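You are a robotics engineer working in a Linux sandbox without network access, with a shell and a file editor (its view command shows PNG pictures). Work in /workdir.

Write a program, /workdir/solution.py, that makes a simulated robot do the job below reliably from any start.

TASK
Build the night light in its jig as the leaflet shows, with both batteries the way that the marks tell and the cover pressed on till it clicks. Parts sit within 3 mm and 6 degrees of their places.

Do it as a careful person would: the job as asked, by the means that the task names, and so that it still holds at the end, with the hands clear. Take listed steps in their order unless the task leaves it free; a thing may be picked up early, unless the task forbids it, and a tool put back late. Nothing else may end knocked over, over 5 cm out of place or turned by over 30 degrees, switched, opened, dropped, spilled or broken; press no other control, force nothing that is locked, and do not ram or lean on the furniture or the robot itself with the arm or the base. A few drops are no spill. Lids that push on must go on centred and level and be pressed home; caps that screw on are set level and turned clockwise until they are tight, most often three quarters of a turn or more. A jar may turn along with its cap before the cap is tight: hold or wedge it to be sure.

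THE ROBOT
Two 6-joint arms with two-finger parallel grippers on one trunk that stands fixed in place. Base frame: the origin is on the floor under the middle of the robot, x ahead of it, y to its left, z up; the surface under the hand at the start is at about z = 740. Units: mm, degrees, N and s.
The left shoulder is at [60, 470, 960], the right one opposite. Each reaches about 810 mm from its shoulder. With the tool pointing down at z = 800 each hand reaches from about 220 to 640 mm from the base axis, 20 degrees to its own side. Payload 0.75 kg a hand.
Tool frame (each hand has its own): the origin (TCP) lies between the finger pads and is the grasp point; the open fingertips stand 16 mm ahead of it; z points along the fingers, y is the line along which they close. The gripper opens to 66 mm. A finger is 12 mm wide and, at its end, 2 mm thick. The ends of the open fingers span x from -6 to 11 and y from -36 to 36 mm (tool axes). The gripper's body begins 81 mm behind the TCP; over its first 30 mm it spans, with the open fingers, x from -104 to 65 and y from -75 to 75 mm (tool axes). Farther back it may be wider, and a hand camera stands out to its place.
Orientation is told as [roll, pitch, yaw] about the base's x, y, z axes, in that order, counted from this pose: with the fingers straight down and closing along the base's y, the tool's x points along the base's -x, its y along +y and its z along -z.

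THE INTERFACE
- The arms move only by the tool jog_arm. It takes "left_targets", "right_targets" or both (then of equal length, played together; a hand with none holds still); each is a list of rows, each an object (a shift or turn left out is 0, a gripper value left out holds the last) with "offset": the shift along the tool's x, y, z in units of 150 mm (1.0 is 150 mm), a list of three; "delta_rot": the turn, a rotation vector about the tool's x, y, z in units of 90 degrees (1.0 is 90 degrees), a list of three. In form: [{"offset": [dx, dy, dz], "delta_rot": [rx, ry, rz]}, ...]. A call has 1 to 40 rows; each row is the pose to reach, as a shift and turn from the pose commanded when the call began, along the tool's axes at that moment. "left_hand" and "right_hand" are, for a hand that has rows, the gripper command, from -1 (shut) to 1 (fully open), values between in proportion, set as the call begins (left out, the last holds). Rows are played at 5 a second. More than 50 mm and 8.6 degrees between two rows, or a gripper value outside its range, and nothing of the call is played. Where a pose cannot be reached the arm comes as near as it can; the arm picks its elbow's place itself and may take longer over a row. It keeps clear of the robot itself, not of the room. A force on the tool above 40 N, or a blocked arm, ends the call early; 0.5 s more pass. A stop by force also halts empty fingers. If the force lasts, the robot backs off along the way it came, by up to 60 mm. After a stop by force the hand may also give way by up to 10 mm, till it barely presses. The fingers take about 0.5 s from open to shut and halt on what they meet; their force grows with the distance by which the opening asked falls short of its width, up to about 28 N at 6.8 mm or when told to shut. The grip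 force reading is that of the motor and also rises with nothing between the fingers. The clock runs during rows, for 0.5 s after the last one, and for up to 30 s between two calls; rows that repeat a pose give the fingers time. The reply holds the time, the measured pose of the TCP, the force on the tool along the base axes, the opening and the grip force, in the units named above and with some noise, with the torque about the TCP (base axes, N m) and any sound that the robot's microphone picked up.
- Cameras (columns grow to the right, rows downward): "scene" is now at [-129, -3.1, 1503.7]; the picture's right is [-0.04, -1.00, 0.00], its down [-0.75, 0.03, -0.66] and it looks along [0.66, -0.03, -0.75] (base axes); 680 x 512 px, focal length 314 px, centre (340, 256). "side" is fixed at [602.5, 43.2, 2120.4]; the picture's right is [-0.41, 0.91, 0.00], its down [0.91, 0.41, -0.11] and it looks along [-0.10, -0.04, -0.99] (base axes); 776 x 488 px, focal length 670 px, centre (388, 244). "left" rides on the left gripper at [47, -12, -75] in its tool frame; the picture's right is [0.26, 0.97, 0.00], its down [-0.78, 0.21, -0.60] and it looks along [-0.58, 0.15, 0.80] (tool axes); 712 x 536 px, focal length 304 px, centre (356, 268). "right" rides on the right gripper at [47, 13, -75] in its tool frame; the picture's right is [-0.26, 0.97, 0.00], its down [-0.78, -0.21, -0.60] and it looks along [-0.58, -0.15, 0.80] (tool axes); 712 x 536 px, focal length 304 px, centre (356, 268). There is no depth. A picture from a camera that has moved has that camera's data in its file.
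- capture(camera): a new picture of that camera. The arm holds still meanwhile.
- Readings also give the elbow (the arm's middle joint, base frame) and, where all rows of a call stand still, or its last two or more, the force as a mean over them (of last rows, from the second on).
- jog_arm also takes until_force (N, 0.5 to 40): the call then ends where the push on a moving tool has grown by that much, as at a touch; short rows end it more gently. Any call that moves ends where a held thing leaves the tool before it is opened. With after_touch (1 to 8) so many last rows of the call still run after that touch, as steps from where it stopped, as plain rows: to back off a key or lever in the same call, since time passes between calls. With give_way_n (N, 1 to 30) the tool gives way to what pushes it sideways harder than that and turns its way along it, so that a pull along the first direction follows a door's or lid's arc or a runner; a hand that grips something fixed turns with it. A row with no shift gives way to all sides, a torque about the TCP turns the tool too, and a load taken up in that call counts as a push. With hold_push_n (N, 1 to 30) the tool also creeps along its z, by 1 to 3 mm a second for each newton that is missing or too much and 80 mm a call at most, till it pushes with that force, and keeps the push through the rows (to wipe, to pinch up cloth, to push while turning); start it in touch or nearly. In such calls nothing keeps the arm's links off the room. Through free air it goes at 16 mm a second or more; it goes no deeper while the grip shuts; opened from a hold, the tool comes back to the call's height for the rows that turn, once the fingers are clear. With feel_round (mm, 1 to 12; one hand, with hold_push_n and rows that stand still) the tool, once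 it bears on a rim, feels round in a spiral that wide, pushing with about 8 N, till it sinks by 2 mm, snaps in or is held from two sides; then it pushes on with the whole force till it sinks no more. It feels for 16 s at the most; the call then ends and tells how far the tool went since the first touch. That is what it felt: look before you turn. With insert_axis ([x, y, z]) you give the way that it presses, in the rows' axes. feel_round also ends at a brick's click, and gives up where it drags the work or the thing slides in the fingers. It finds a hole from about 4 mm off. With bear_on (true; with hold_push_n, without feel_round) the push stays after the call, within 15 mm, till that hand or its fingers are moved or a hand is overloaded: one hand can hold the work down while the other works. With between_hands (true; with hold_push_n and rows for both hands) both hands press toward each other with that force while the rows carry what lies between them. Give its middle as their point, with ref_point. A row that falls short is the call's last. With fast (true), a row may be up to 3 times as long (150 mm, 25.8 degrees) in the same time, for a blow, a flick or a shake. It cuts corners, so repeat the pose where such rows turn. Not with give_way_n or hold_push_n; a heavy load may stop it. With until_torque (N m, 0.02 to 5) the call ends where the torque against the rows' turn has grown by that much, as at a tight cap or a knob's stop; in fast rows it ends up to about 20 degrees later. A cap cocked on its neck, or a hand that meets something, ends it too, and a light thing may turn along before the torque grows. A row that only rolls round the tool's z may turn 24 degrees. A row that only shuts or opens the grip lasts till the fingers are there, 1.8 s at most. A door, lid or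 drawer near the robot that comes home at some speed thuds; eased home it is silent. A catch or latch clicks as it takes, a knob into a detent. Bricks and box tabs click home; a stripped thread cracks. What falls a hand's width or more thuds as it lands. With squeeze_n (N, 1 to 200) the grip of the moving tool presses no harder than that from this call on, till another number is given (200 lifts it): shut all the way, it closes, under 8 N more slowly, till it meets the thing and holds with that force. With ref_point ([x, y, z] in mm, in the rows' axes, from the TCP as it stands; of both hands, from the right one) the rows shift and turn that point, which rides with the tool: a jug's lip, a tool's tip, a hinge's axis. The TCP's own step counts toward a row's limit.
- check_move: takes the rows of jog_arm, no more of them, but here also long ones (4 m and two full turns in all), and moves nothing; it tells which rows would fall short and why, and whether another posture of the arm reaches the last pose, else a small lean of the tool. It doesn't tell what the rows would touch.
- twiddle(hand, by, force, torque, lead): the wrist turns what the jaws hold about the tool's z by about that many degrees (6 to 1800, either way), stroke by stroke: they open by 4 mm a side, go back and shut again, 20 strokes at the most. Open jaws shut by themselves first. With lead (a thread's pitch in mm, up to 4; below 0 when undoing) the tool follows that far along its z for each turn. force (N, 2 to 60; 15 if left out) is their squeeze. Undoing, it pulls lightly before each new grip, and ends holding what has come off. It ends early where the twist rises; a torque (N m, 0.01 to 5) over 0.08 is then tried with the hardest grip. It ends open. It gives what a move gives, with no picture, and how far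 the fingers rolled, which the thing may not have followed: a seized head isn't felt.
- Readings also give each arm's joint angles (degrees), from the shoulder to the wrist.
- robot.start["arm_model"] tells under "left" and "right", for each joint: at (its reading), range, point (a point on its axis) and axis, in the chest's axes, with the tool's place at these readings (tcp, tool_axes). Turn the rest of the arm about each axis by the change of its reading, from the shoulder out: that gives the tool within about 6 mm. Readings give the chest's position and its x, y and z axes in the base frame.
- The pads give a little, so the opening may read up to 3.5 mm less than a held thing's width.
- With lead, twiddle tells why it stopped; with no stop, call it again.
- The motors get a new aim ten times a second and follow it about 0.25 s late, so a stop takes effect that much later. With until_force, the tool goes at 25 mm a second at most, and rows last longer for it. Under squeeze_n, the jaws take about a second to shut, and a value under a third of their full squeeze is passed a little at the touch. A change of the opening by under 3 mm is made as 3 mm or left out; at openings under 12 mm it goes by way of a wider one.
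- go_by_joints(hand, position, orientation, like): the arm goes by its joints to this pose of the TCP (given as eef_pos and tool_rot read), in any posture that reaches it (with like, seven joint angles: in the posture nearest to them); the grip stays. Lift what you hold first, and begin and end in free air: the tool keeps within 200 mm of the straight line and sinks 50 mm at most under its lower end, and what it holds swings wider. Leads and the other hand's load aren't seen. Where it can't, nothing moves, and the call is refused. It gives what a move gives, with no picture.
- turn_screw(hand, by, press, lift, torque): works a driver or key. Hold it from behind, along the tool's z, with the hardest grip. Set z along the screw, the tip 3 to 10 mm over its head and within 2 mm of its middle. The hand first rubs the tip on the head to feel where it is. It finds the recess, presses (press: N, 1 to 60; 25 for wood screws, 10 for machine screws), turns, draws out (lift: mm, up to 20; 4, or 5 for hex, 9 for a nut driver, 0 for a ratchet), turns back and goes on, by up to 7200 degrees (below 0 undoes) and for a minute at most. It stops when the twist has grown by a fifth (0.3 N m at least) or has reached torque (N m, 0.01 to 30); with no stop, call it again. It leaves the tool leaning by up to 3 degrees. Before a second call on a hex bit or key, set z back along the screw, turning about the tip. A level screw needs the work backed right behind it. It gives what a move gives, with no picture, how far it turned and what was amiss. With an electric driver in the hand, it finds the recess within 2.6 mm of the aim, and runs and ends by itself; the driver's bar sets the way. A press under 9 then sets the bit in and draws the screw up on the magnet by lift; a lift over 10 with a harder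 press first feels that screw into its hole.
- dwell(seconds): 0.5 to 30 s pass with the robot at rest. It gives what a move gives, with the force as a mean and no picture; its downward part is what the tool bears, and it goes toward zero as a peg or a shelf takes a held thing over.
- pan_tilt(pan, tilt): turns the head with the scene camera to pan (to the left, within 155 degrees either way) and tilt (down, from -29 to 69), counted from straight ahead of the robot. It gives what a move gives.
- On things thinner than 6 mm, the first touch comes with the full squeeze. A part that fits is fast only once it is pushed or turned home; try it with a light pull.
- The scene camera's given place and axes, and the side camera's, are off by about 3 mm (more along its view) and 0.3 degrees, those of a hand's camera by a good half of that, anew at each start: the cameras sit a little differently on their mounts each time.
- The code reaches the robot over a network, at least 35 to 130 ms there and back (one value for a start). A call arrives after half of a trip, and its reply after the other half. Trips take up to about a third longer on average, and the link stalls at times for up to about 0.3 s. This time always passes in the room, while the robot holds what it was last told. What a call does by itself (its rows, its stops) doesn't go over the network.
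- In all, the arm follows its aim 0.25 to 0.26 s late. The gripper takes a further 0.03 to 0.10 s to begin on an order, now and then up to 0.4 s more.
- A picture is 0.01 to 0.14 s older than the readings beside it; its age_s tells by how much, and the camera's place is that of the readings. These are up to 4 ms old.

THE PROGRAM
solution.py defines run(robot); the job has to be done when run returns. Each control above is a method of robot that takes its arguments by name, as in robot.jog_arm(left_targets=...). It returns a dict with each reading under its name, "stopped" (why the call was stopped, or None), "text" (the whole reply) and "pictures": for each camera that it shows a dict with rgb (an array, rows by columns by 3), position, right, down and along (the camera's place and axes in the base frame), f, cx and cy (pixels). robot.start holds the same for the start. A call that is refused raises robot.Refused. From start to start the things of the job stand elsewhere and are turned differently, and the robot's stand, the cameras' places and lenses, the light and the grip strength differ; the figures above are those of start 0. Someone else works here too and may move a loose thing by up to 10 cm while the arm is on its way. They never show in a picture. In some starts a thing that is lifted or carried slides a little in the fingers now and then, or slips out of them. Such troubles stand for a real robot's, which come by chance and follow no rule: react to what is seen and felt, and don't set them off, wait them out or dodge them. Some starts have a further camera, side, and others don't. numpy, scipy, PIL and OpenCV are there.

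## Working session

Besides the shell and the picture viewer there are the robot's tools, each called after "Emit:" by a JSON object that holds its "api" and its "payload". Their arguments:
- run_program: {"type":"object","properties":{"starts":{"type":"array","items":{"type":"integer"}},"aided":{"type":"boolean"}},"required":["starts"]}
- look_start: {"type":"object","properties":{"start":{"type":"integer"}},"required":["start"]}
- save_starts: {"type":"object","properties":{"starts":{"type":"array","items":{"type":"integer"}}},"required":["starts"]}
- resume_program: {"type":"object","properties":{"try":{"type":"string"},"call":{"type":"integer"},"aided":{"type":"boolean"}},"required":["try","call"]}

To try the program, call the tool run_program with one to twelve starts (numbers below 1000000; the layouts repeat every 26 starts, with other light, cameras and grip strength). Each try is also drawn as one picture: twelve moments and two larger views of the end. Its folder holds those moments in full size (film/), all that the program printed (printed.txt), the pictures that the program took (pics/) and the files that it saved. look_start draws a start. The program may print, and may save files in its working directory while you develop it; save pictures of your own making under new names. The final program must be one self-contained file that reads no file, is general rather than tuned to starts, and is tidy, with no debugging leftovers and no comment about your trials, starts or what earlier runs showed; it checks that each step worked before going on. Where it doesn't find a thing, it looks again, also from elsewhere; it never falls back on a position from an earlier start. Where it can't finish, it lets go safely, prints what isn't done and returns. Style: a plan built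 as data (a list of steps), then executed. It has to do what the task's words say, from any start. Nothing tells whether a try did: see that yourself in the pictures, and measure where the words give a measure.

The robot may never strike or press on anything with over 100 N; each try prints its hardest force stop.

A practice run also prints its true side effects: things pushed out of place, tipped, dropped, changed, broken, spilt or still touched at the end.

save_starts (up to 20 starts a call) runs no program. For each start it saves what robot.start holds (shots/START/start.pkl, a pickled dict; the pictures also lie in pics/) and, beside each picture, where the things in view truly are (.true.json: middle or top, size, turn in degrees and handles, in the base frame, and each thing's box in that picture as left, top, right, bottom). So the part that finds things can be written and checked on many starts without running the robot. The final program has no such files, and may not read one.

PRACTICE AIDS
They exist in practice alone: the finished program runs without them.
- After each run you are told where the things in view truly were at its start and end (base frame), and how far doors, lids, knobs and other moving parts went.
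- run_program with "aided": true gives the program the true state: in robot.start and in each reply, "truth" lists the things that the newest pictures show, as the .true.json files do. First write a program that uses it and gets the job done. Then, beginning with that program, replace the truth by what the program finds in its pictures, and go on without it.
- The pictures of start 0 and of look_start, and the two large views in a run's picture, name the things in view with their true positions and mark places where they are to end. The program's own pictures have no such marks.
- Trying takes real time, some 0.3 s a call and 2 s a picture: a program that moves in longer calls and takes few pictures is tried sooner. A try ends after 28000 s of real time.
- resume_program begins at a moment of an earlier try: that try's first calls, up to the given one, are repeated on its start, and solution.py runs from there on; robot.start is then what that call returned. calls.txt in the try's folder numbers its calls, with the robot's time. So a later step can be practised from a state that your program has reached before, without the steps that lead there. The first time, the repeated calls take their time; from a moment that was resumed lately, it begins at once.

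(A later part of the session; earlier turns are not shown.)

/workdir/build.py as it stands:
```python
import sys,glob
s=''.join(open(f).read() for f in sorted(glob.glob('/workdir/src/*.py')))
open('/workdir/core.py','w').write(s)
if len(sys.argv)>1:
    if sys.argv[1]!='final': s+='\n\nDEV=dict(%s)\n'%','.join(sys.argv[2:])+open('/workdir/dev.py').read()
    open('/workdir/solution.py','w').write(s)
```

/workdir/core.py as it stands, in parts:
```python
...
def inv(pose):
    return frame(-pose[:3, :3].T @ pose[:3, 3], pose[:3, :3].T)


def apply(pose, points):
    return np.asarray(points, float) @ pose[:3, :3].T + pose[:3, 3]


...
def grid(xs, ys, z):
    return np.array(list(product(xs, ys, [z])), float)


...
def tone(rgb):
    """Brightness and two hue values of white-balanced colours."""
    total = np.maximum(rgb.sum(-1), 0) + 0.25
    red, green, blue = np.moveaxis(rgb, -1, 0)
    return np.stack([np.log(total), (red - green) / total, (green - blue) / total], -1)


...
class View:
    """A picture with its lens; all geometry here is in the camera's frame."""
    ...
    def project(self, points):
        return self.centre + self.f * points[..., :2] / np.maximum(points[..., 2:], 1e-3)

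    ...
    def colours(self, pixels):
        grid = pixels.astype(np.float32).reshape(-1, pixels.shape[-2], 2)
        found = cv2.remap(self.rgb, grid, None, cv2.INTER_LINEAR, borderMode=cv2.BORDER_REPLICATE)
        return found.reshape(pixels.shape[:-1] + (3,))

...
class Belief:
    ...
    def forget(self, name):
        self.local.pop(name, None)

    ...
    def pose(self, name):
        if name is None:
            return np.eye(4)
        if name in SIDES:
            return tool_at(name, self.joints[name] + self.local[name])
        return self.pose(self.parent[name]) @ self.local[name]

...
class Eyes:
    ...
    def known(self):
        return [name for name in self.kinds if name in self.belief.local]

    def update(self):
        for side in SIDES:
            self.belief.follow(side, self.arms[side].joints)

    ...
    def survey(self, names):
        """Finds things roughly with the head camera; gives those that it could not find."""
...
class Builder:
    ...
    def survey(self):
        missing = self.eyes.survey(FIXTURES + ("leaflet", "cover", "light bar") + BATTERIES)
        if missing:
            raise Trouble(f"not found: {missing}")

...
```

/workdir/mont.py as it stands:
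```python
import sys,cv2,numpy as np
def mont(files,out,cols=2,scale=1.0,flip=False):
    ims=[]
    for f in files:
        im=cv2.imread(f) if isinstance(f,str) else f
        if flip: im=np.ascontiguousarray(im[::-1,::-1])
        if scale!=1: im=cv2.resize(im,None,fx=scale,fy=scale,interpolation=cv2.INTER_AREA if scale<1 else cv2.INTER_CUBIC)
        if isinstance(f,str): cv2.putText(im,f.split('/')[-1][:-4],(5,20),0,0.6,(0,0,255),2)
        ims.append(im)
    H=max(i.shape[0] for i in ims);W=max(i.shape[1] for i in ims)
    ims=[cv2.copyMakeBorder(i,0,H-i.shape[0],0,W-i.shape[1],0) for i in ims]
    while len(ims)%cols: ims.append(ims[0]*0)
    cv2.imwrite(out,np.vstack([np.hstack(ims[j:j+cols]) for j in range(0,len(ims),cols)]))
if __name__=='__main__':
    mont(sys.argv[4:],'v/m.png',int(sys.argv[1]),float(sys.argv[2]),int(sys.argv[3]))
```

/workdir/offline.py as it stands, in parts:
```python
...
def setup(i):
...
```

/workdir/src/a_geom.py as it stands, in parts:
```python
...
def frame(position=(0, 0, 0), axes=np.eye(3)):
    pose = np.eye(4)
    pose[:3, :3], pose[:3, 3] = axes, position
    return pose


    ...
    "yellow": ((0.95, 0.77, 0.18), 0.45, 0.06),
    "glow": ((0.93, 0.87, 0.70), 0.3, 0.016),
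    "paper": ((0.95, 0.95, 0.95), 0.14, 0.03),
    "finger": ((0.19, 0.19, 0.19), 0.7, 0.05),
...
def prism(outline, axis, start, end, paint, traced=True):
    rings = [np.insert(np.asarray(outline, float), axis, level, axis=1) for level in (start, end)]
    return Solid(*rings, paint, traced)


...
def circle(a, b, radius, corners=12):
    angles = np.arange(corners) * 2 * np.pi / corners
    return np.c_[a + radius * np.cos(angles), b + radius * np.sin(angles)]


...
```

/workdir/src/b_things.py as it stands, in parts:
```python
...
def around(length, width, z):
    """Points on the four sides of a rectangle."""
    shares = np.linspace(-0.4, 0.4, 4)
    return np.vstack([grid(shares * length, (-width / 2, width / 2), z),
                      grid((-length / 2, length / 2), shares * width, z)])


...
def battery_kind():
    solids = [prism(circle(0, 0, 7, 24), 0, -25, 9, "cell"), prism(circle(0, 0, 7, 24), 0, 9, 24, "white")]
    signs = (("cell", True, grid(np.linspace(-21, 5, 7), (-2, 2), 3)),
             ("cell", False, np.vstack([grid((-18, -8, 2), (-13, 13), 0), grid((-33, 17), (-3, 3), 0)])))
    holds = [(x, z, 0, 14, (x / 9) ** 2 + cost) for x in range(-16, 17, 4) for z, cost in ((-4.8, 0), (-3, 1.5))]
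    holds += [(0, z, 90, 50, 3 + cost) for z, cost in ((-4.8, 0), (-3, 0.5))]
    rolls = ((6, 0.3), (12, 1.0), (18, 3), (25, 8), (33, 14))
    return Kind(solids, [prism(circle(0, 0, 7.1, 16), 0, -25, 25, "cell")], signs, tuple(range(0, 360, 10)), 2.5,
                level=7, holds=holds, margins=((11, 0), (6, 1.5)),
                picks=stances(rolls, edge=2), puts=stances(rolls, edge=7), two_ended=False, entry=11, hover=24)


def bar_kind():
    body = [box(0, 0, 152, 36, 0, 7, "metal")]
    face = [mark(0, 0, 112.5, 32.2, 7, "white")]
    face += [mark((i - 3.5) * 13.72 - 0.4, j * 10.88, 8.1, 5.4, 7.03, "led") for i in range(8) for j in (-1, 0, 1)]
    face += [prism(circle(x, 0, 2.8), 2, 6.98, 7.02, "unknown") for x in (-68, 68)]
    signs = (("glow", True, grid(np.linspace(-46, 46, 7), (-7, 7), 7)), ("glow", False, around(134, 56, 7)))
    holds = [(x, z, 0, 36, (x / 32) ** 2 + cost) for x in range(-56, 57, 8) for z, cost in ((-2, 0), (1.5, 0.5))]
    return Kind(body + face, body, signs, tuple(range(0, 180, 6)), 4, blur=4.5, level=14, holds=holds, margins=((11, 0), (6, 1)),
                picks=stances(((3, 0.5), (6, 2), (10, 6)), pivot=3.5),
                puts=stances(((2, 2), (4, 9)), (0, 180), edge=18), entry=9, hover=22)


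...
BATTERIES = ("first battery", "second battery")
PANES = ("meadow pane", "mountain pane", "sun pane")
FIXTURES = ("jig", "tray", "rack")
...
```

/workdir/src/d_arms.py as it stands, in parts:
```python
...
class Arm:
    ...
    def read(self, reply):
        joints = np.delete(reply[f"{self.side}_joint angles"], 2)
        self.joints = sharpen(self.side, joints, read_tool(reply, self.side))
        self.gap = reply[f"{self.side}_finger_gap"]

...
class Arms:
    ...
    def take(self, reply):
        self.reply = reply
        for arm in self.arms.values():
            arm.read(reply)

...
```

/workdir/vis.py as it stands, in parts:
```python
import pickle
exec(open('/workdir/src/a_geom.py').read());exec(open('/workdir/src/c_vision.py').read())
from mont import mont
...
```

Emit:
{"api": "run_program", "payload": {"starts": [3,11], "aided": true}}

```text
start 3: the program ran to its end; ended at 72 s after 40 calls; force stops 0; side effects: none; picture: runs/009_start3/film.png
truly, at the start (base frame, mm): light bar middle [550.0, 160.0, 759.0], turned -90.0 degrees; meadow pane middle [485.0, -350.0, 776.0], turned -90.0 degrees; mountain pane middle [550.0, -350.0, 795.0], turned -90.0 degrees; sun pane middle [615.0, -350.0, 814.0], turned -90.0 degrees; battery middle [423.0, 218.0, 752.0], turned -3.0 degrees; battery middle [365.0, -81.0, 747.0], turned 43.0 degrees; wooden cover middle [680.0, 274.0, 765.0], turned -27.0 degrees; night light chassis middle [540.0, -100.0, 764.0], turned -90.0 degrees
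truly, at the end (base frame, mm): light bar middle [550.0, 160.0, 759.0], turned -90.0 degrees; meadow pane middle [485.0, -350.0, 776.0], turned -90.0 degrees; mountain pane middle [550.0, -350.0, 795.0], turned -90.0 degrees; sun pane middle [615.0, -350.0, 814.0], turned -90.0 degrees; battery middle [423.0, 218.0, 752.0], turned -3.0 degrees; battery middle [365.0, -81.0, 747.0], turned 43.0 degrees; wooden cover middle [680.0, 274.0, 765.0], turned -27.0 degrees; leaflet middle [793.0, -189.0, 873.0], turned -92.0 degrees; night light chassis middle [540.0, -100.0, 764.0], turned -90.0 degrees
.   1.5  2.3] vs truth [ 0.5  5.  -3.8] 0.3
   travel #29 left [423. 229. 838.] q [34. 26. 97. -0. 57.  4.] short [ 0.1  -0.06 -0.66 -0.3   0.44  0.17]
 look 12 (#30) left
    tray True share 1.00 of 101 surprise 1.2 moved [-0.1  0.2 -1.2 -0.2  0.1 -0. ] 
    second battery True share 1.00 of 15 surprise 1.3 moved [ 5.2  1.7 -2.9 -0.  -4.4 -7.8] vs truth [-1.8  2.7 -7.8] -0.6
   travel #31 left [437. 225. 846.] q [33. 28. 92. -0. 60.  3.] short [ 0.12 -0.2  -0.16  0.23 -0.32  0.2 ]
 look 13 (#32) left
    tray True share 0.96 of 101 surprise 1.0 moved [-0.4  0.1 -0.3 -0.   0.   0. ] 
    light bar False share 0.04 of 371 surprise 1.5 moved [0. 0. 0. 0. 0. 0.] vs truth [-120.7   53.1   -1.5] -3.8
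   travel #33 left [659. 282. 836.] q [ 20.  56.  44.  -6.  65. -39.] short [ 0.31 -0.33  0.48  0.2  -0.67 -0.05]
 look 14 (#34) left
    tray False share 0.00 of 17 surprise 0.0 moved [0. 0. 0. 0. 0. 0.] 
    cover True share 0.99 of 480 surprise 2.4 moved [ 0.5 -4.  -1.3  9.4  0.   2. ] vs truth [-3.7  6.4 -2.4] 0.5
   travel #35 right [ 474. -340.  845.] q [ 23.  21. 107. -19.  44. -14.] short [ 0.13  0.11  0.13 -0.12  0.02  0.12]
 look 15 (#36) right
    jig True share 0.97 of 127 surprise 0.4 moved [ 0.  -0.6 -0.  -0.   0.   0. ] vs truth [-0.5  4.6  0.4] 0.3
    rack True share 1.00 of 52 surprise 1.3 moved [-0.5  0.5 -0.7 -0.   0.1  0. ] 
    meadow pane True share 0.91 of 161 surprise 0.8 moved [-0.4 -0.3 -0.2 -0.9 -0.   0. ] vs truth [ 1.3  5.1 -0.6] 0.5
   travel #37 right [ 522. -341.  873.] q [ 21.  25.  93. -15.  53. -21.] short [-0.06 -0.25 -0.2   0.04 -0.02 -0.25]
 look 16 (#38) right
    rack True share 0.97 of 94 surprise 0.6 moved [ 0.1  0.3 -0.1 -0.  -0.  -0.1] 
    mountain pane True share 0.95 of 118 surprise 1.0 moved [-0.1 -0.1 -0.5 -0.7 -0.  -0. ] vs truth [ 1.8  5.3 -0.7] 0.4
   travel #39 right [ 610. -318.  875.] q [ 21.  49.  50. -16.  79. -76.] short [-0.1   0.51 -1.27  0.16  0.55 -0.04]
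 look 17 (#40) right
    jig True share 0.97 of 294 surprise 0.8 moved [-0.1  0.  -0.5  0.  -0.1 -0. ] vs truth [-0.3  5.1  0.4] 0.4
    rack True share 1.00 of 22 surprise 0.2 moved [-0.1 -0.   0.   0.  -0.   0. ] 
    sun pane True share 1.00 of 157 surprise 0.2 moved [-0.1  0.  -0.1 -0.1 -0.  -0.1] vs truth [ 1.4  5.7 -0.5] 0.4
left offsets [ 0.05  0.08  0.47 -2.01  0.93 -1.25] mount [ 1.47  1.05 -6.02  0.02  0.06 -0.41]
right offsets [ 0.32  0.19 -0.13  0.7  -0.77 -3.96] mount [ 0.93 -0.01 -0.97 -0.04  0.11 -0.03]
calls 40 pictures 18 real 89 cpu 8

start 11: the program ran to its end; ended at 71 s after 40 calls; force stops 0; side effects: none; picture: runs/009_start11/film.png
truly, at the start (base frame, mm): light bar middle [550.0, 260.0, 759.0], turned -90.0 degrees; meadow pane middle [485.0, -250.0, 776.0], turned -90.0 degrees; mountain pane middle [550.0, -250.0, 795.0], turned -90.0 degrees; sun pane middle [615.0, -250.0, 814.0], turned -90.0 degrees; battery middle [385.0, 226.0, 747.0], turned 133.0 degrees; battery middle [487.0, -14.0, 747.0], turned 94.0 degrees; wooden cover middle [404.0, 104.0, 766.0], turned 43.0 degrees; night light chassis middle [540.0, 0.0, 764.0], turned -90.0 degrees; leaflet middle [771.0, -87.0, 873.0], turned -94.0 degrees
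truly, at the end (base frame, mm): light bar middle [550.0, 260.0, 759.0], turned -90.0 degrees; meadow pane middle [485.0, -250.0, 776.0], turned -90.0 degrees; mountain pane middle [550.0, -250.0, 795.0], turned -90.0 degrees; sun pane middle [615.0, -250.0, 814.0], turned -90.0 degrees; battery middle [385.0, 226.0, 747.0], turned 133.0 degrees; battery middle [487.0, -14.0, 747.0], turned 94.0 degrees; wooden cover middle [404.0, 104.0, 766.0], turned 43.0 degrees; night light chassis middle [540.0, 0.0, 764.0], turned -90.0 degrees; leaflet middle [771.0, -87.0, 873.0], turned -94.0 degrees
  0.3 -0.4 -0.   0.  -0.1] 
    second battery True share 0.96 of 36 surprise 0.5 moved [ 1.5  0.1 -0.  -0.   3.3  2.2] vs truth [ 1.3 -0.5 -0. ] -1.1
   travel #31 left [533. 358. 846.] q [13. 34. 81. -0. 65. -7.] short [ 0.1   0.28 -1.    0.04  0.28 -0.18]
 look 13 (#32) left
    tray True share 0.99 of 71 surprise 0.3 moved [-0.2 -0.2 -0.2 -0.   0.1  0. ] 
    light bar False share 0.05 of 402 surprise 1.1 moved [0. 0. 0. 0. 0. 0.] vs truth [-18.6  84.   -1.5] 86.8
   travel #33 left [409. 112. 836.] q [45. 37. 78. -0. 65. -5.] short [-0.12 -0.21  0.01 -0.39 -0.2   0.17]
 look 14 (#34) left
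    jig True share 0.99 of 278 surprise 1.4 moved [-0.2  1.   0.7  0.1  0.   0.1] vs truth [ 1.7 -0.4  0.6] -0.3
    tray True share 0.93 of 49 surprise 0.5 moved [ 0.   0.3  0.  -0.   0.  -0. ] 
    cover True share 1.00 of 579 surprise 1.1 moved [ 4.8 -3.3  1.7  1.9 -2.5  2.1] vs truth [ 1.7  0.6 -0.2] 0.1
   travel #35 right [ 473. -244.  843.] q [ 35.  28.  96. -19.  51.  -4.] short [-0.1   0.15  0.13  0.17 -0.02 -0.28]
 look 15 (#36) right
    jig True share 0.95 of 143 surprise 0.4 moved [ 0.  -0.6 -0.1 -0.  -0.   0.1] vs truth [ 1.6 -0.4  0.6] -0.3
    rack True share 1.00 of 51 surprise 1.4 moved [-0.5  0.3 -0.8 -0.   0.1  0. ] 
    meadow pane True share 0.90 of 163 surprise 0.8 moved [-0.3 -0.4 -0.3 -0.9  0.  -0. ] vs truth [ 0.7  0.4 -0.9] -0.2
   travel #37 right [ 521. -248.  869.] q [ 31.  32.  81. -16.  60. -12.] short [-0.03 -0.22 -0.38 -0.   -0.05 -0.04]
 look 16 (#38) right
    jig True share 0.94 of 15 surprise 0.4 moved [ 0.1  0.3 -0.1  0.  -0.  -0. ] vs truth [ 1.7 -0.4  0.6] -0.3
    rack True share 0.98 of 95 surprise 0.5 moved [ 0.2 -0.2 -0.1 -0.  -0.  -0. ] 
    mountain pane True share 1.00 of 74 surprise 0.9 moved [ 0.   0.2 -0.5 -0.5  0.  -0.1] vs truth [ 0.7 -0.4 -1. ] -0.3
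   travel #39 right [ 575. -251.  923.] q [ 28.  38.  60. -14.  74. -39.] short [-0.03 -0.52  0.62 -0.22 -0.66  0.07]
 look 17 (#40) right
    jig True share 1.00 of 37 surprise 0.6 moved [ 0.4 -0.3 -0.5 -0.  -0.1  0. ] vs truth [ 1.4 -0.6  0.6] -0.3
    rack True share 1.00 of 80 surprise 0.5 moved [ 0.3  0.1 -0.   0.  -0.  -0. ] 
    sun pane True share 0.98 of 80 surprise 1.1 moved [ 0.1  0.1 -0.6 -0.2 -0.  -0.3] vs truth [ 0.1 -0.9 -1.1] -0.6
left offsets [ 0.53  0.08  0.05 -1.19 -1.12 -1.57] mount [-1.06  2.57 -4.54  0.15 -0.01  0.01]
right offsets [-0.9   0.18 -0.04  1.76  0.27  1.62] mount [ 0.4   2.28 -2.62 -0.01 -0.04  0.04]
calls 40 pictures 18 real 87 cpu 8
```

```bash
cd /workdir; ls src runs; head -48 runs/009_start3/printed.txt; python ov.py 009_start3 0 009_start11 0 scale=3 at=jig size=900x500
```

```text
runs:
003_start0
004_start3
005_start23
006_start0
006_start9
007_start0
007_start6
008_start0
008_start6
009_start11
009_start3

src:
a_geom.py
b_things.py
c_vision.py
d_arms.py
e_belief.py
f_eyes.py
g_planner.py
h_hands.py
i_builder.py
 look 0 survey missing []
     jig [532. -99. 740.] -90 
     tray [544. 160. 740.] -92 
     rack [ 532. -345.  740.] -90 
     leaflet [ 687. -181.  740.] -92 
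     cover [673. 274. 743.] 151 vs truth [-6.7 -0.3 -0.8] -1.6
     light bar [429. 213. 754.] 86 vs truth [-120.7   53.1   -1.5] -3.8
     first battery [360. -79. 747.] 41 vs truth [-5.1  2.3  0. ] -2.1
     second battery [417. 219. 747.] 4 vs truth [-6.5  0.5 -5. ] 7.2
 look 1 (#6) left
    left hand True share 1.00 of 134 surprise 3.0 moved [-3.1 -0.8  5.4 -0.1  0.   0.3] 
 look 2 (#8) left
    left hand True share 1.00 of 125 surprise 0.9 moved [-0.   0.   0.  -0.1 -0.   0. ] 
 look 3 (#10) left
    left hand True share 1.00 of 134 surprise 0.4 moved [ 0.  0. -0. -0. -0.  0.] 
   travel #11 left [468. -41. 910.] q [ 55.  47.  51. -16.  53. -48.] short [-0.22  0.05  0.33 -0.22 -0.66  0.08]
 look 4 (#12) left
    jig True share 1.00 of 338 surprise 1.4 moved [ 9.6  4.2  6.5 -1.4 -3.1  1.4] vs truth [-2.3  0.6  0. ] -1.1
   travel #13 left [480. -57. 851.] q [ 55.  56.  45. -17.  51.  53.] short [ 0.04 -0.23  0.53 -0.54 -0.44  0.37]
 look 5 (#14) left
    jig True share 0.99 of 561 surprise 1.1 moved [-0.4 -1.2 -0.2 -0.1  0.1 -0. ] vs truth [-3.5 -0.3  0.1] -1.8
    tray True share 1.00 of 45 surprise 0.1 moved [ 0.9  0.  -0.   0.  -0.  -0. ] 
    rack True share 0.98 of 45 surprise 0.9 moved [ 3.7  5.3  0.3  0.  -0.  -1.8] 
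 look 6 (#17) right
    right hand True share 0.89 of 139 surprise 0.9 moved [-0.2 -1.2  0.8  0.1  0.   0.1] 
 look 7 (#19) right
    right hand True share 0.94 of 129 surprise 0.5 moved [-0.  -0.   0.1  0.  -0.  -0. ] 
 look 8 (#21) right
    right hand True share 0.88 of 141 surprise 0.4 moved [ 0.  0. -0.  0.  0.  0.] 
   travel #22 right [ 503. -163.  918.] q [ 32.  30.  75.   9.  61. -12.] short [-0.2  -0.12  0.   -0.11 -0.49  0.05]
 look 9 (#23) right
    jig True share 1.00 of 372 surprise 1.9 moved [ 4.4  3.7 -0.8 -1.3 -0.4 -1.6] vs truth [-0.   2.7 -0. ] -1.2
    rack True share 0.96 of 45 surprise 0.8 moved [ 1.1  1.3 -0.2 -0.  -0.   0.2] 
   travel #24 right [ 506. -114.  870.] q [ 42.  41.  65. -12.  63.   7.] short [-0.16  0.25 -0.82  0.02  0.21 -0.06]
 look 10 (#25) right
    jig True share 0.99 of 430 surprise 1.9 moved [-2.   0.2  1.7  0.3  0.3  0.1] vs truth [0.1 3.9 0.2] -0.6
    tray True share 1.00 of 33 surprise 0.9 moved [ 0.1  6.7  0.7 -0.   0.1 -0. ] 
    rack True share 0.98 of 46 surprise 0.6 moved [-0.1  0.3 -0.3  0.   0.  -0. ] 
   travel #27 right [ 373. -118.  835.] q [42. 31. 91. 19. 56. 32.] short [ 0.13  0.   -0.61 -0.04  0.21  0.33]
 look 11 (#28) right
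    jig True share 1.00 of 314 surprise 1.3 moved [ 2.7 -0.2 -0.5 -0.1 -0.3 -0.1] vs truth [0.2 4.8 0.1] 0.2
    rack True share 0.87 of 15 surprise 0.6 moved [-0.   0.3 -0.3 -0.   0.   0.1] 
    first battery True share 1.00 of 41 surprise 1.2 moved [ 6.4 -1.7 -4.  -0.   1.5  2.3] vs truth [ 0.5  5.  -3.8] 0.3
   travel #29 left [423. 229. 838.] q [34. 26. 97. -0. 57.  4.] short [ 0.1  -0.06 -0.66 -0.3   0.44  0.17]
 look 12 (#30) left
    tray True share 1.00 of 101 surprise 1.2 moved [-0.1  0.2 -1.2 -0.2  0.1 -0. ] 
    second battery True share 1.00 of 15 surprise 1.3 moved [ 5.2  1.7 -2.9 -0.  -4.4 -7.8] vs truth [-1.8  2.7 -7.8] -0.6
   travel #31 left [437. 225. 846.] q [33. 28. 92. -0. 60.  3.] short [ 0.12 -0.2  -0.16  0.23 -0.32  0.2 ]
```

View /workdir/v/m.png

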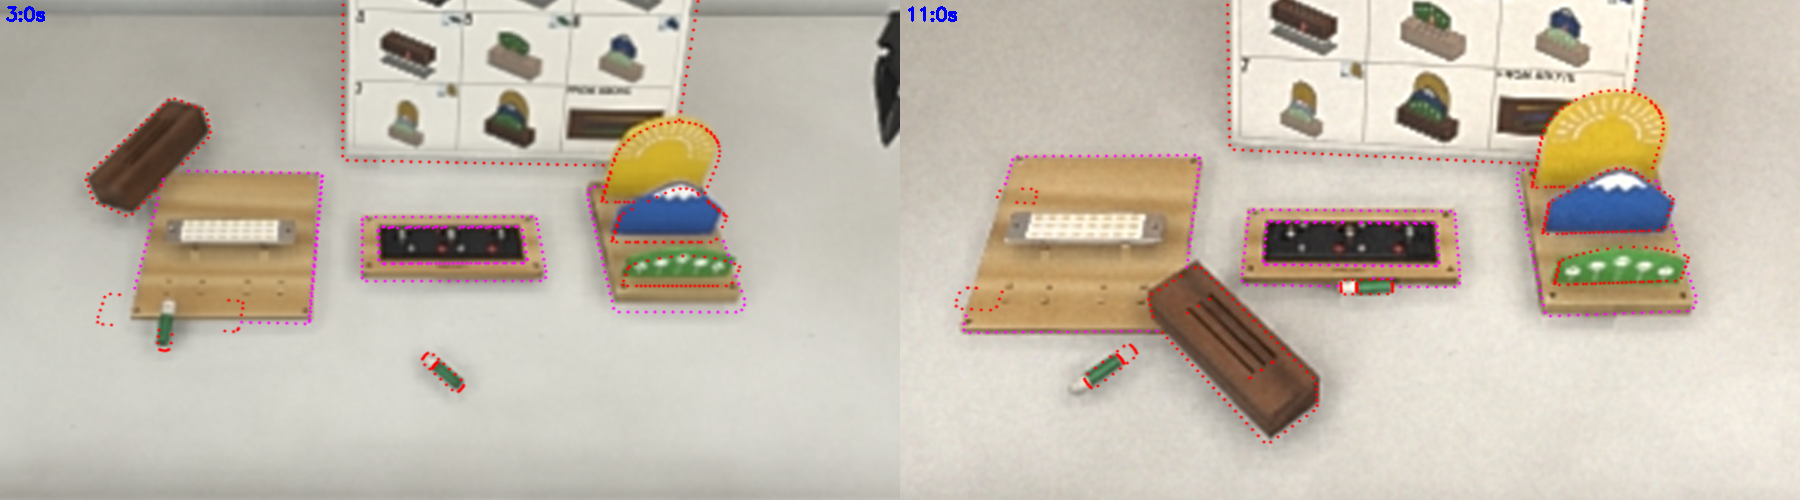

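```bash
cd /workdir && python ov.py 009_start3 11 12 009_start11 11 12 scale=4 at=last size=440x400 cols=4 && cp v/m.png v/a.png && python ov.py 009_start3 11 12 009_start11 11 12 scale=4 at=last size=440x400 cols=4 lines=0 && python -c "
from mont import mont;import cv2
mont([cv2.imread('v/a.png'),cv2.imread('v/m.png')],'v/m.png',1)"
python - <<'E'
from offline import *
for i in range(0,26,2):
    s,arms,b,k,e,p,J=setup(i);v=View(s['pictures']['scene']);P=b.pose('light bar')
    def c(pts): return np.median(v.colours(v.project(apply(inv(v.pose)@P,pts))),0)
    f=c(grid(np.linspace(-46,46,17),(-7,0,7),7));m=c(grid((-66,66),(-9,9),7));w=c(grid(np.linspace(-46,46,7),(32,),-8))
    print(i,np.round(v.white),np.round(f*100),np.round(tone(f)*100),np.round(m*100),np.round(w*100))
E
```

```text
0 [225. 227. 220.] [107. 104.  97.] [120.   1.   2.] [65. 61. 57.] [102.  97.  91.]
2 [253. 244. 229.] [98. 99. 94.] [115.  -0.   2.] [66. 59. 55.] [66. 58. 46.]
4 [187. 172. 159.] [111. 108.  99.] [124.   1.   3.] [60. 54. 49.] [56. 49. 40.]
6 [204. 201. 193.] [103. 100.  94.] [117.   1.   2.] [59. 54. 50.] [63. 59. 55.]
8 [186. 186. 182.] [104. 101.  88.] [116.   1.   4.] [67. 62. 57.] [99. 92. 77.]
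10 [199. 192. 181.] [106. 103.  97.] [120.   1.   2.] [68. 63. 57.] [102. 100.  93.]
12 [176. 169. 157.] [105. 101.  95.] [118.   1.   2.] [63. 57. 52.] [74. 63. 49.]
14 [201. 192. 181.] [109. 105.  93.] [120.   1.   3.] [68. 61. 53.] [69. 60. 47.]
16 [191. 187. 178.] [109. 106.  96.] [121.   1.   3.] [70. 66. 62.] [90. 82. 68.]
18 [192. 190. 179.] [106. 104.  97.] [120.   1.   2.] [71. 65. 60.] [92. 86. 76.]
20 [185. 185. 181.] [102.  99.  90.] [115.   1.   3.] [69. 63. 57.] [77. 66. 49.]
22 [193. 190. 184.] [102.  98.  90.] [115.   1.   2.] [69. 64. 59.] [81. 67. 49.]
24 [189. 177. 163.] [109. 106. 100.] [123.   1.   2.] [64. 59. 54.] [83. 77. 69.]
```

View /workdir/v/m.png

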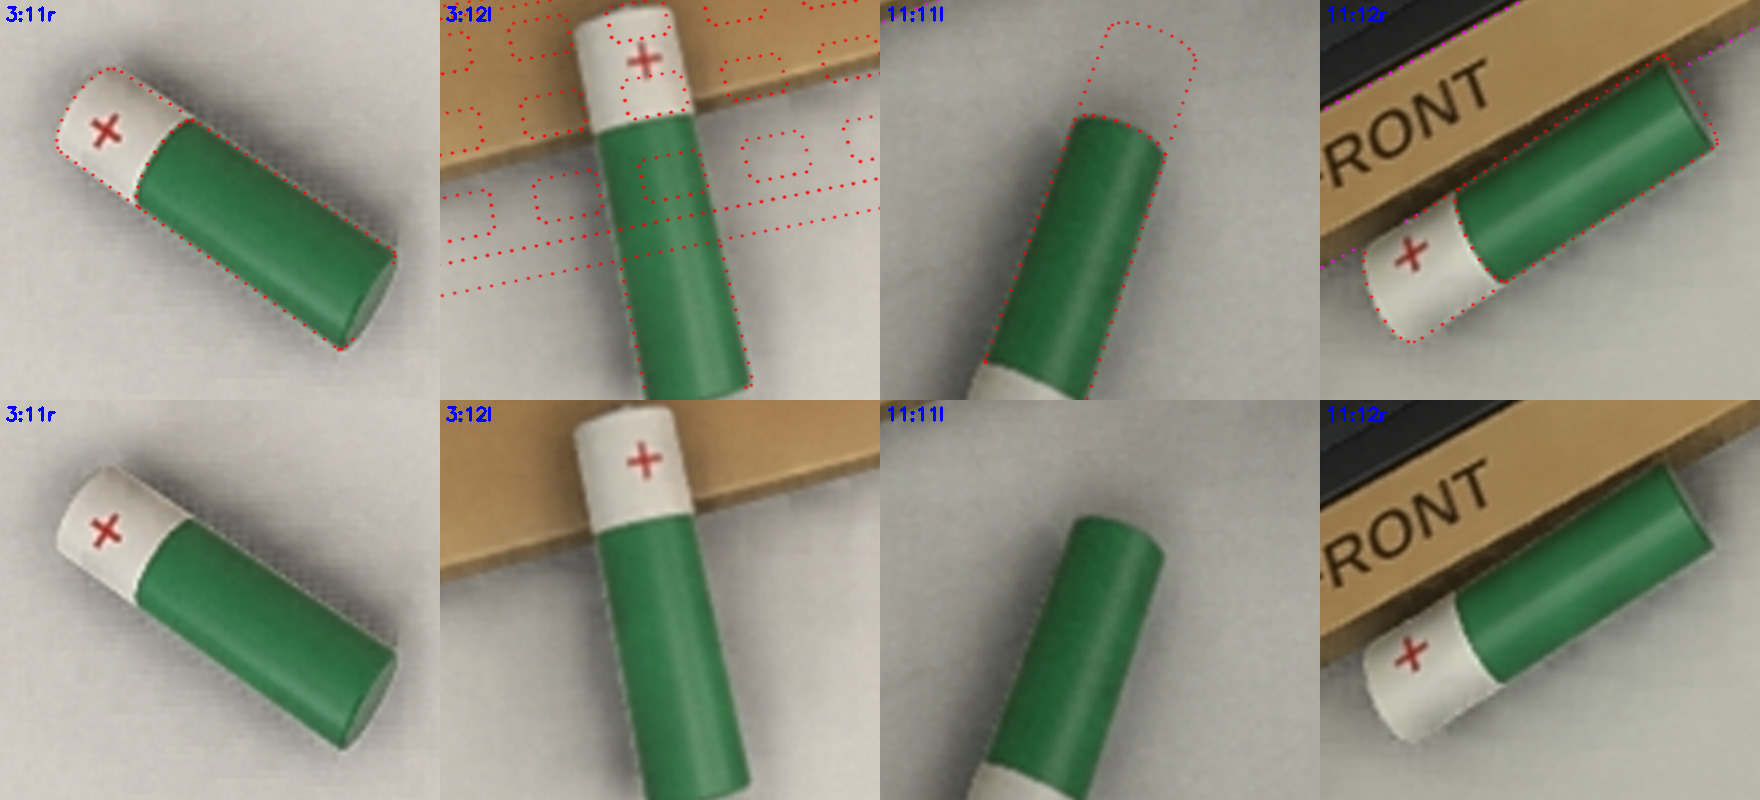

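```bash
cd /workdir && python - <<'E'
p='src/a_geom.py';s=open(p).read()
s=s.replace('''    "glow": ((0.93, 0.87, 0.70), 0.3, 0.016),
''','''    "glow": ((1.05, 1.02, 0.94), 0.1, 0.013),
    "steel": ((0.67, 0.61, 0.56), 0.16, 0.02),
''')
open(p,'w').write(s)
p='src/b_things.py';s=open(p).read()
s=s.replace('''("glow", False, around(134, 56, 7)))''','''("steel", True, grid((-66, 66), (-9, 0, 9), 7)),
             ("glow", False, around(134, 50, 7)))''').replace('blur=4.5','blur=3.5')
s=s.replace('''0, 9, 24, "white")]
''','''0, 9, 24, "white"),
              prism(circle(0, 0, 6.4), 0, -25.02, -24.98, "unknown", False)]
''')
open(p,'w').write(s)
E
python build.py; cat > t_hunt.py <<'E'
from offline import *
import sys
for i in map(int,sys.argv[1:]) if sys.argv[1:] else range(26):
    s,arms,b,k,e,p,J=setup(i);T={n:b.pose(n) for n in e.known()}
    arms.take(s);e.update()
    for n in T: b.forget(n)
    class R: capture=lambda self,camera:s
    arms.robot=R();t0=time.time()
    import core;H=[];h0=core.hunt
    def h(*a): r=h0(*a);H.append([round(c,2) for c,_ in r]);return r
    core.hunt=h
    names=FIXTURES+('leaflet','cover','light bar')+BATTERIES
    miss=e.survey(names);core.hunt=h0;out=[]
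    for n,c in zip(names,H):
        if n in b.local:
            d=min([np.linalg.norm((b.pose(n)@frame((-8*(n in BATTERIES),0,0)))[:2,3]-T[m][:2,3]) for m in (BATTERIES if n in BATTERIES else [n]) if m in T] or [-1])
            out.append('%s%s %.0f %.2f/%s'%('**'*int(d>20),n[:3],d,c[0],c[1] if len(c)>1 else '-'))
        else: out.append('**'+n[:3]+' missing')
    print(i,'|'.join(out),[n[:3] for n in PANES if n in b.local and np.linalg.norm(b.pose(n)[:3,3]-T[n][:3,3])>25])
E
python t_hunt.py
```

```text
0 jig 6 0.01/0.17|tra 4 0.11/0.16|rac 6 0.14/0.2|lea -1 0.00/0.02|cov 10 0.10/0.13|lig 4 0.00/0.25|fir 10 0.03/0.07|sec 15 0.08/0.15 []
1 jig 6 0.01/0.2|tra 8 0.15/0.27|rac 11 0.17/0.18|lea -1 0.09/0.17|cov 4 0.07/0.16|lig 8 0.05/0.22|fir 5 0.01/0.06|sec 12 0.09/0.14 []
2 jig 6 0.01/0.2|tra 4 0.11/0.25|rac 6 0.10/0.21|lea -1 0.00/0.02|**cov 87 0.17/0.18|lig 5 0.03/0.22|fir 11 0.10/0.11|sec 5 0.11/0.12 []
3 jig 7 0.05/0.17|tra 6 0.00/0.25|rac 5 0.17/0.19|lea -1 0.29/0.29|**cov 654 0.29/0.31|**lig 641 0.24/0.27|fir 11 0.12/0.2|sec 7 0.25/- []
4 jig 5 0.02/0.18|tra 8 0.09/0.16|**rac 20 0.20/0.2|lea -1 0.05/0.06|cov 9 0.11/0.13|lig 4 0.02/0.24|fir 6 0.05/0.11|sec 11 0.11/0.18 []
5 jig 9 0.01/0.18|tra 6 0.19/0.23|rac 12 0.16/0.21|lea -1 0.29/0.29|**cov 400 0.30/0.32|**lig 375 0.21/0.23|fir 1 0.04/0.04|sec 17 0.04/0.12 []
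6 jig 5 0.01/0.21|tra 5 0.11/0.18|rac 3 0.15/0.16|lea -1 0.00/0.06|cov 7 0.13/0.16|lig 3 0.03/0.24|fir 10 0.08/0.14|sec 8 0.14/0.18 []
7 jig 7 0.01/0.15|tra 7 0.13/0.24|rac 7 0.14/0.19|lea -1 0.09/0.1|cov 3 0.08/0.11|lig 6 0.00/0.22|fir 11 0.02/0.04|sec 2 0.12/0.15 []
8 jig 1 0.05/0.21|**tra 23 0.23/0.27|rac 12 0.23/0.27|lea -1 0.10/0.13|cov 8 0.11/0.12|lig 5 0.12/0.24|fir 8 0.00/0.05|sec 10 0.05/0.07 []
9 jig 8 0.13/0.22|tra 11 0.08/0.24|rac 10 0.18/0.24|lea -1 0.19/0.21|cov 12 0.17/0.19|lig 11 0.00/0.22|fir 7 0.03/0.06|sec 12 0.06/0.07 []
10 jig 5 0.06/0.17|tra 7 0.11/0.25|rac 4 0.22/0.22|lea -1 0.08/0.12|cov 8 0.17/0.19|lig 6 0.02/0.23|fir 6 0.08/0.1|sec 6 0.10/0.18 []
11 jig 0 0.10/0.21|tra 3 0.09/0.26|rac 8 0.19/0.23|lea -1 0.28/0.29|cov 4 0.10/0.1|lig 5 0.00/0.22|fir 10 0.16/0.23|sec 11 0.25/0.26 []
12 jig 7 0.08/0.22|tra 8 0.13/0.25|rac 2 0.20/0.21|lea -1 0.12/0.17|cov 1 0.17/0.19|lig 4 0.00/0.21|fir 8 0.20/0.23|sec 11 0.26/0.31 []
13 jig 8 0.02/0.21|tra 8 0.12/0.17|rac 6 0.15/0.19|lea -1 0.00/0.09|cov 12 0.11/0.15|lig 9 0.02/0.21|fir 12 0.05/0.13|sec 13 0.13/0.18 []
14 jig 5 0.01/0.21|tra 5 0.12/0.19|**rac 22 0.16/0.2|lea -1 0.00/0.03|cov 7 0.10/0.11|lig 6 0.00/0.23|fir 4 0.02/0.05|sec 10 0.05/0.11 []
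15 jig 1 0.06/0.18|tra 4 0.16/0.26|rac 16 0.15/0.24|lea -1 0.06/0.12|cov 4 0.00/0.06|lig 15 0.23/0.27|fir 11 0.02/0.08|sec 20 0.08/0.14 []
16 jig 1 0.01/0.19|tra 1 0.00/0.23|rac 7 0.12/0.18|lea -1 0.00/0.03|cov 5 0.00/0.04|lig 1 0.00/0.21|fir 4 0.02/0.05|sec 8 0.11/0.14 []
17 jig 3 0.02/0.2|tra 1 0.09/0.25|rac 15 0.16/0.18|lea -1 0.02/0.11|**cov 31 0.08/0.11|lig 2 0.00/0.21|fir 11 0.15/0.18|sec 11 0.18/0.22 []
18 jig 8 0.02/0.21|tra 5 0.10/0.23|rac 10 0.16/0.24|lea -1 0.10/0.15|**cov 248 0.19/0.2|lig 4 0.00/0.24|fir 11 0.07/0.13|sec 4 0.17/0.23 []
19 jig 6 0.02/0.2|tra 3 0.09/0.23|rac 6 0.17/0.21|lea -1 0.00/0.0|**cov 66 0.19/0.2|lig 6 0.06/0.21|fir 9 0.14/0.18|sec 9 0.18/0.23 []
20 jig 6 0.02/0.21|tra 7 0.11/0.24|rac 17 0.16/0.19|lea -1 0.08/0.12|cov 12 0.13/0.17|lig 6 0.01/0.24|fir 6 0.03/0.04|sec 8 0.04/0.09 []
21 jig 7 0.04/0.19|tra 11 0.03/0.24|rac 16 0.25/0.3|lea -1 0.25/0.26|**cov 103 0.18/0.19|lig 11 0.21/0.27|fir 15 0.02/0.13|sec 5 0.15/0.19 []
22 jig 6 0.02/0.2|tra 6 0.00/0.23|rac 2 0.15/0.21|lea -1 0.00/0.06|cov 10 0.00/0.09|lig 7 0.00/0.21|fir 8 0.04/0.09|sec 6 0.15/0.19 []
23 jig 7 0.01/0.19|tra 6 0.13/0.25|rac 10 0.15/0.2|lea -1 0.00/0.02|cov 5 0.00/0.06|lig 9 0.04/0.2|fir 8 0.09/0.19|sec 8 0.28/0.29 []
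24 jig 5 0.05/0.23|tra 1 0.11/0.26|rac 4 0.19/0.2|lea -1 0.24/0.26|cov 12 0.16/0.18|lig 0 0.00/0.18|fir 12 0.11/0.15|sec 7 0.24/0.28 []
25 jig 10 0.06/0.22|tra 8 0.07/0.22|rac 11 0.16/0.25|lea -1 0.24/0.29|**cov 606 0.30/0.3|**lig 332 0.21/0.26|fir 11 0.07/0.08|**sec 22 0.17/0.2 []
```

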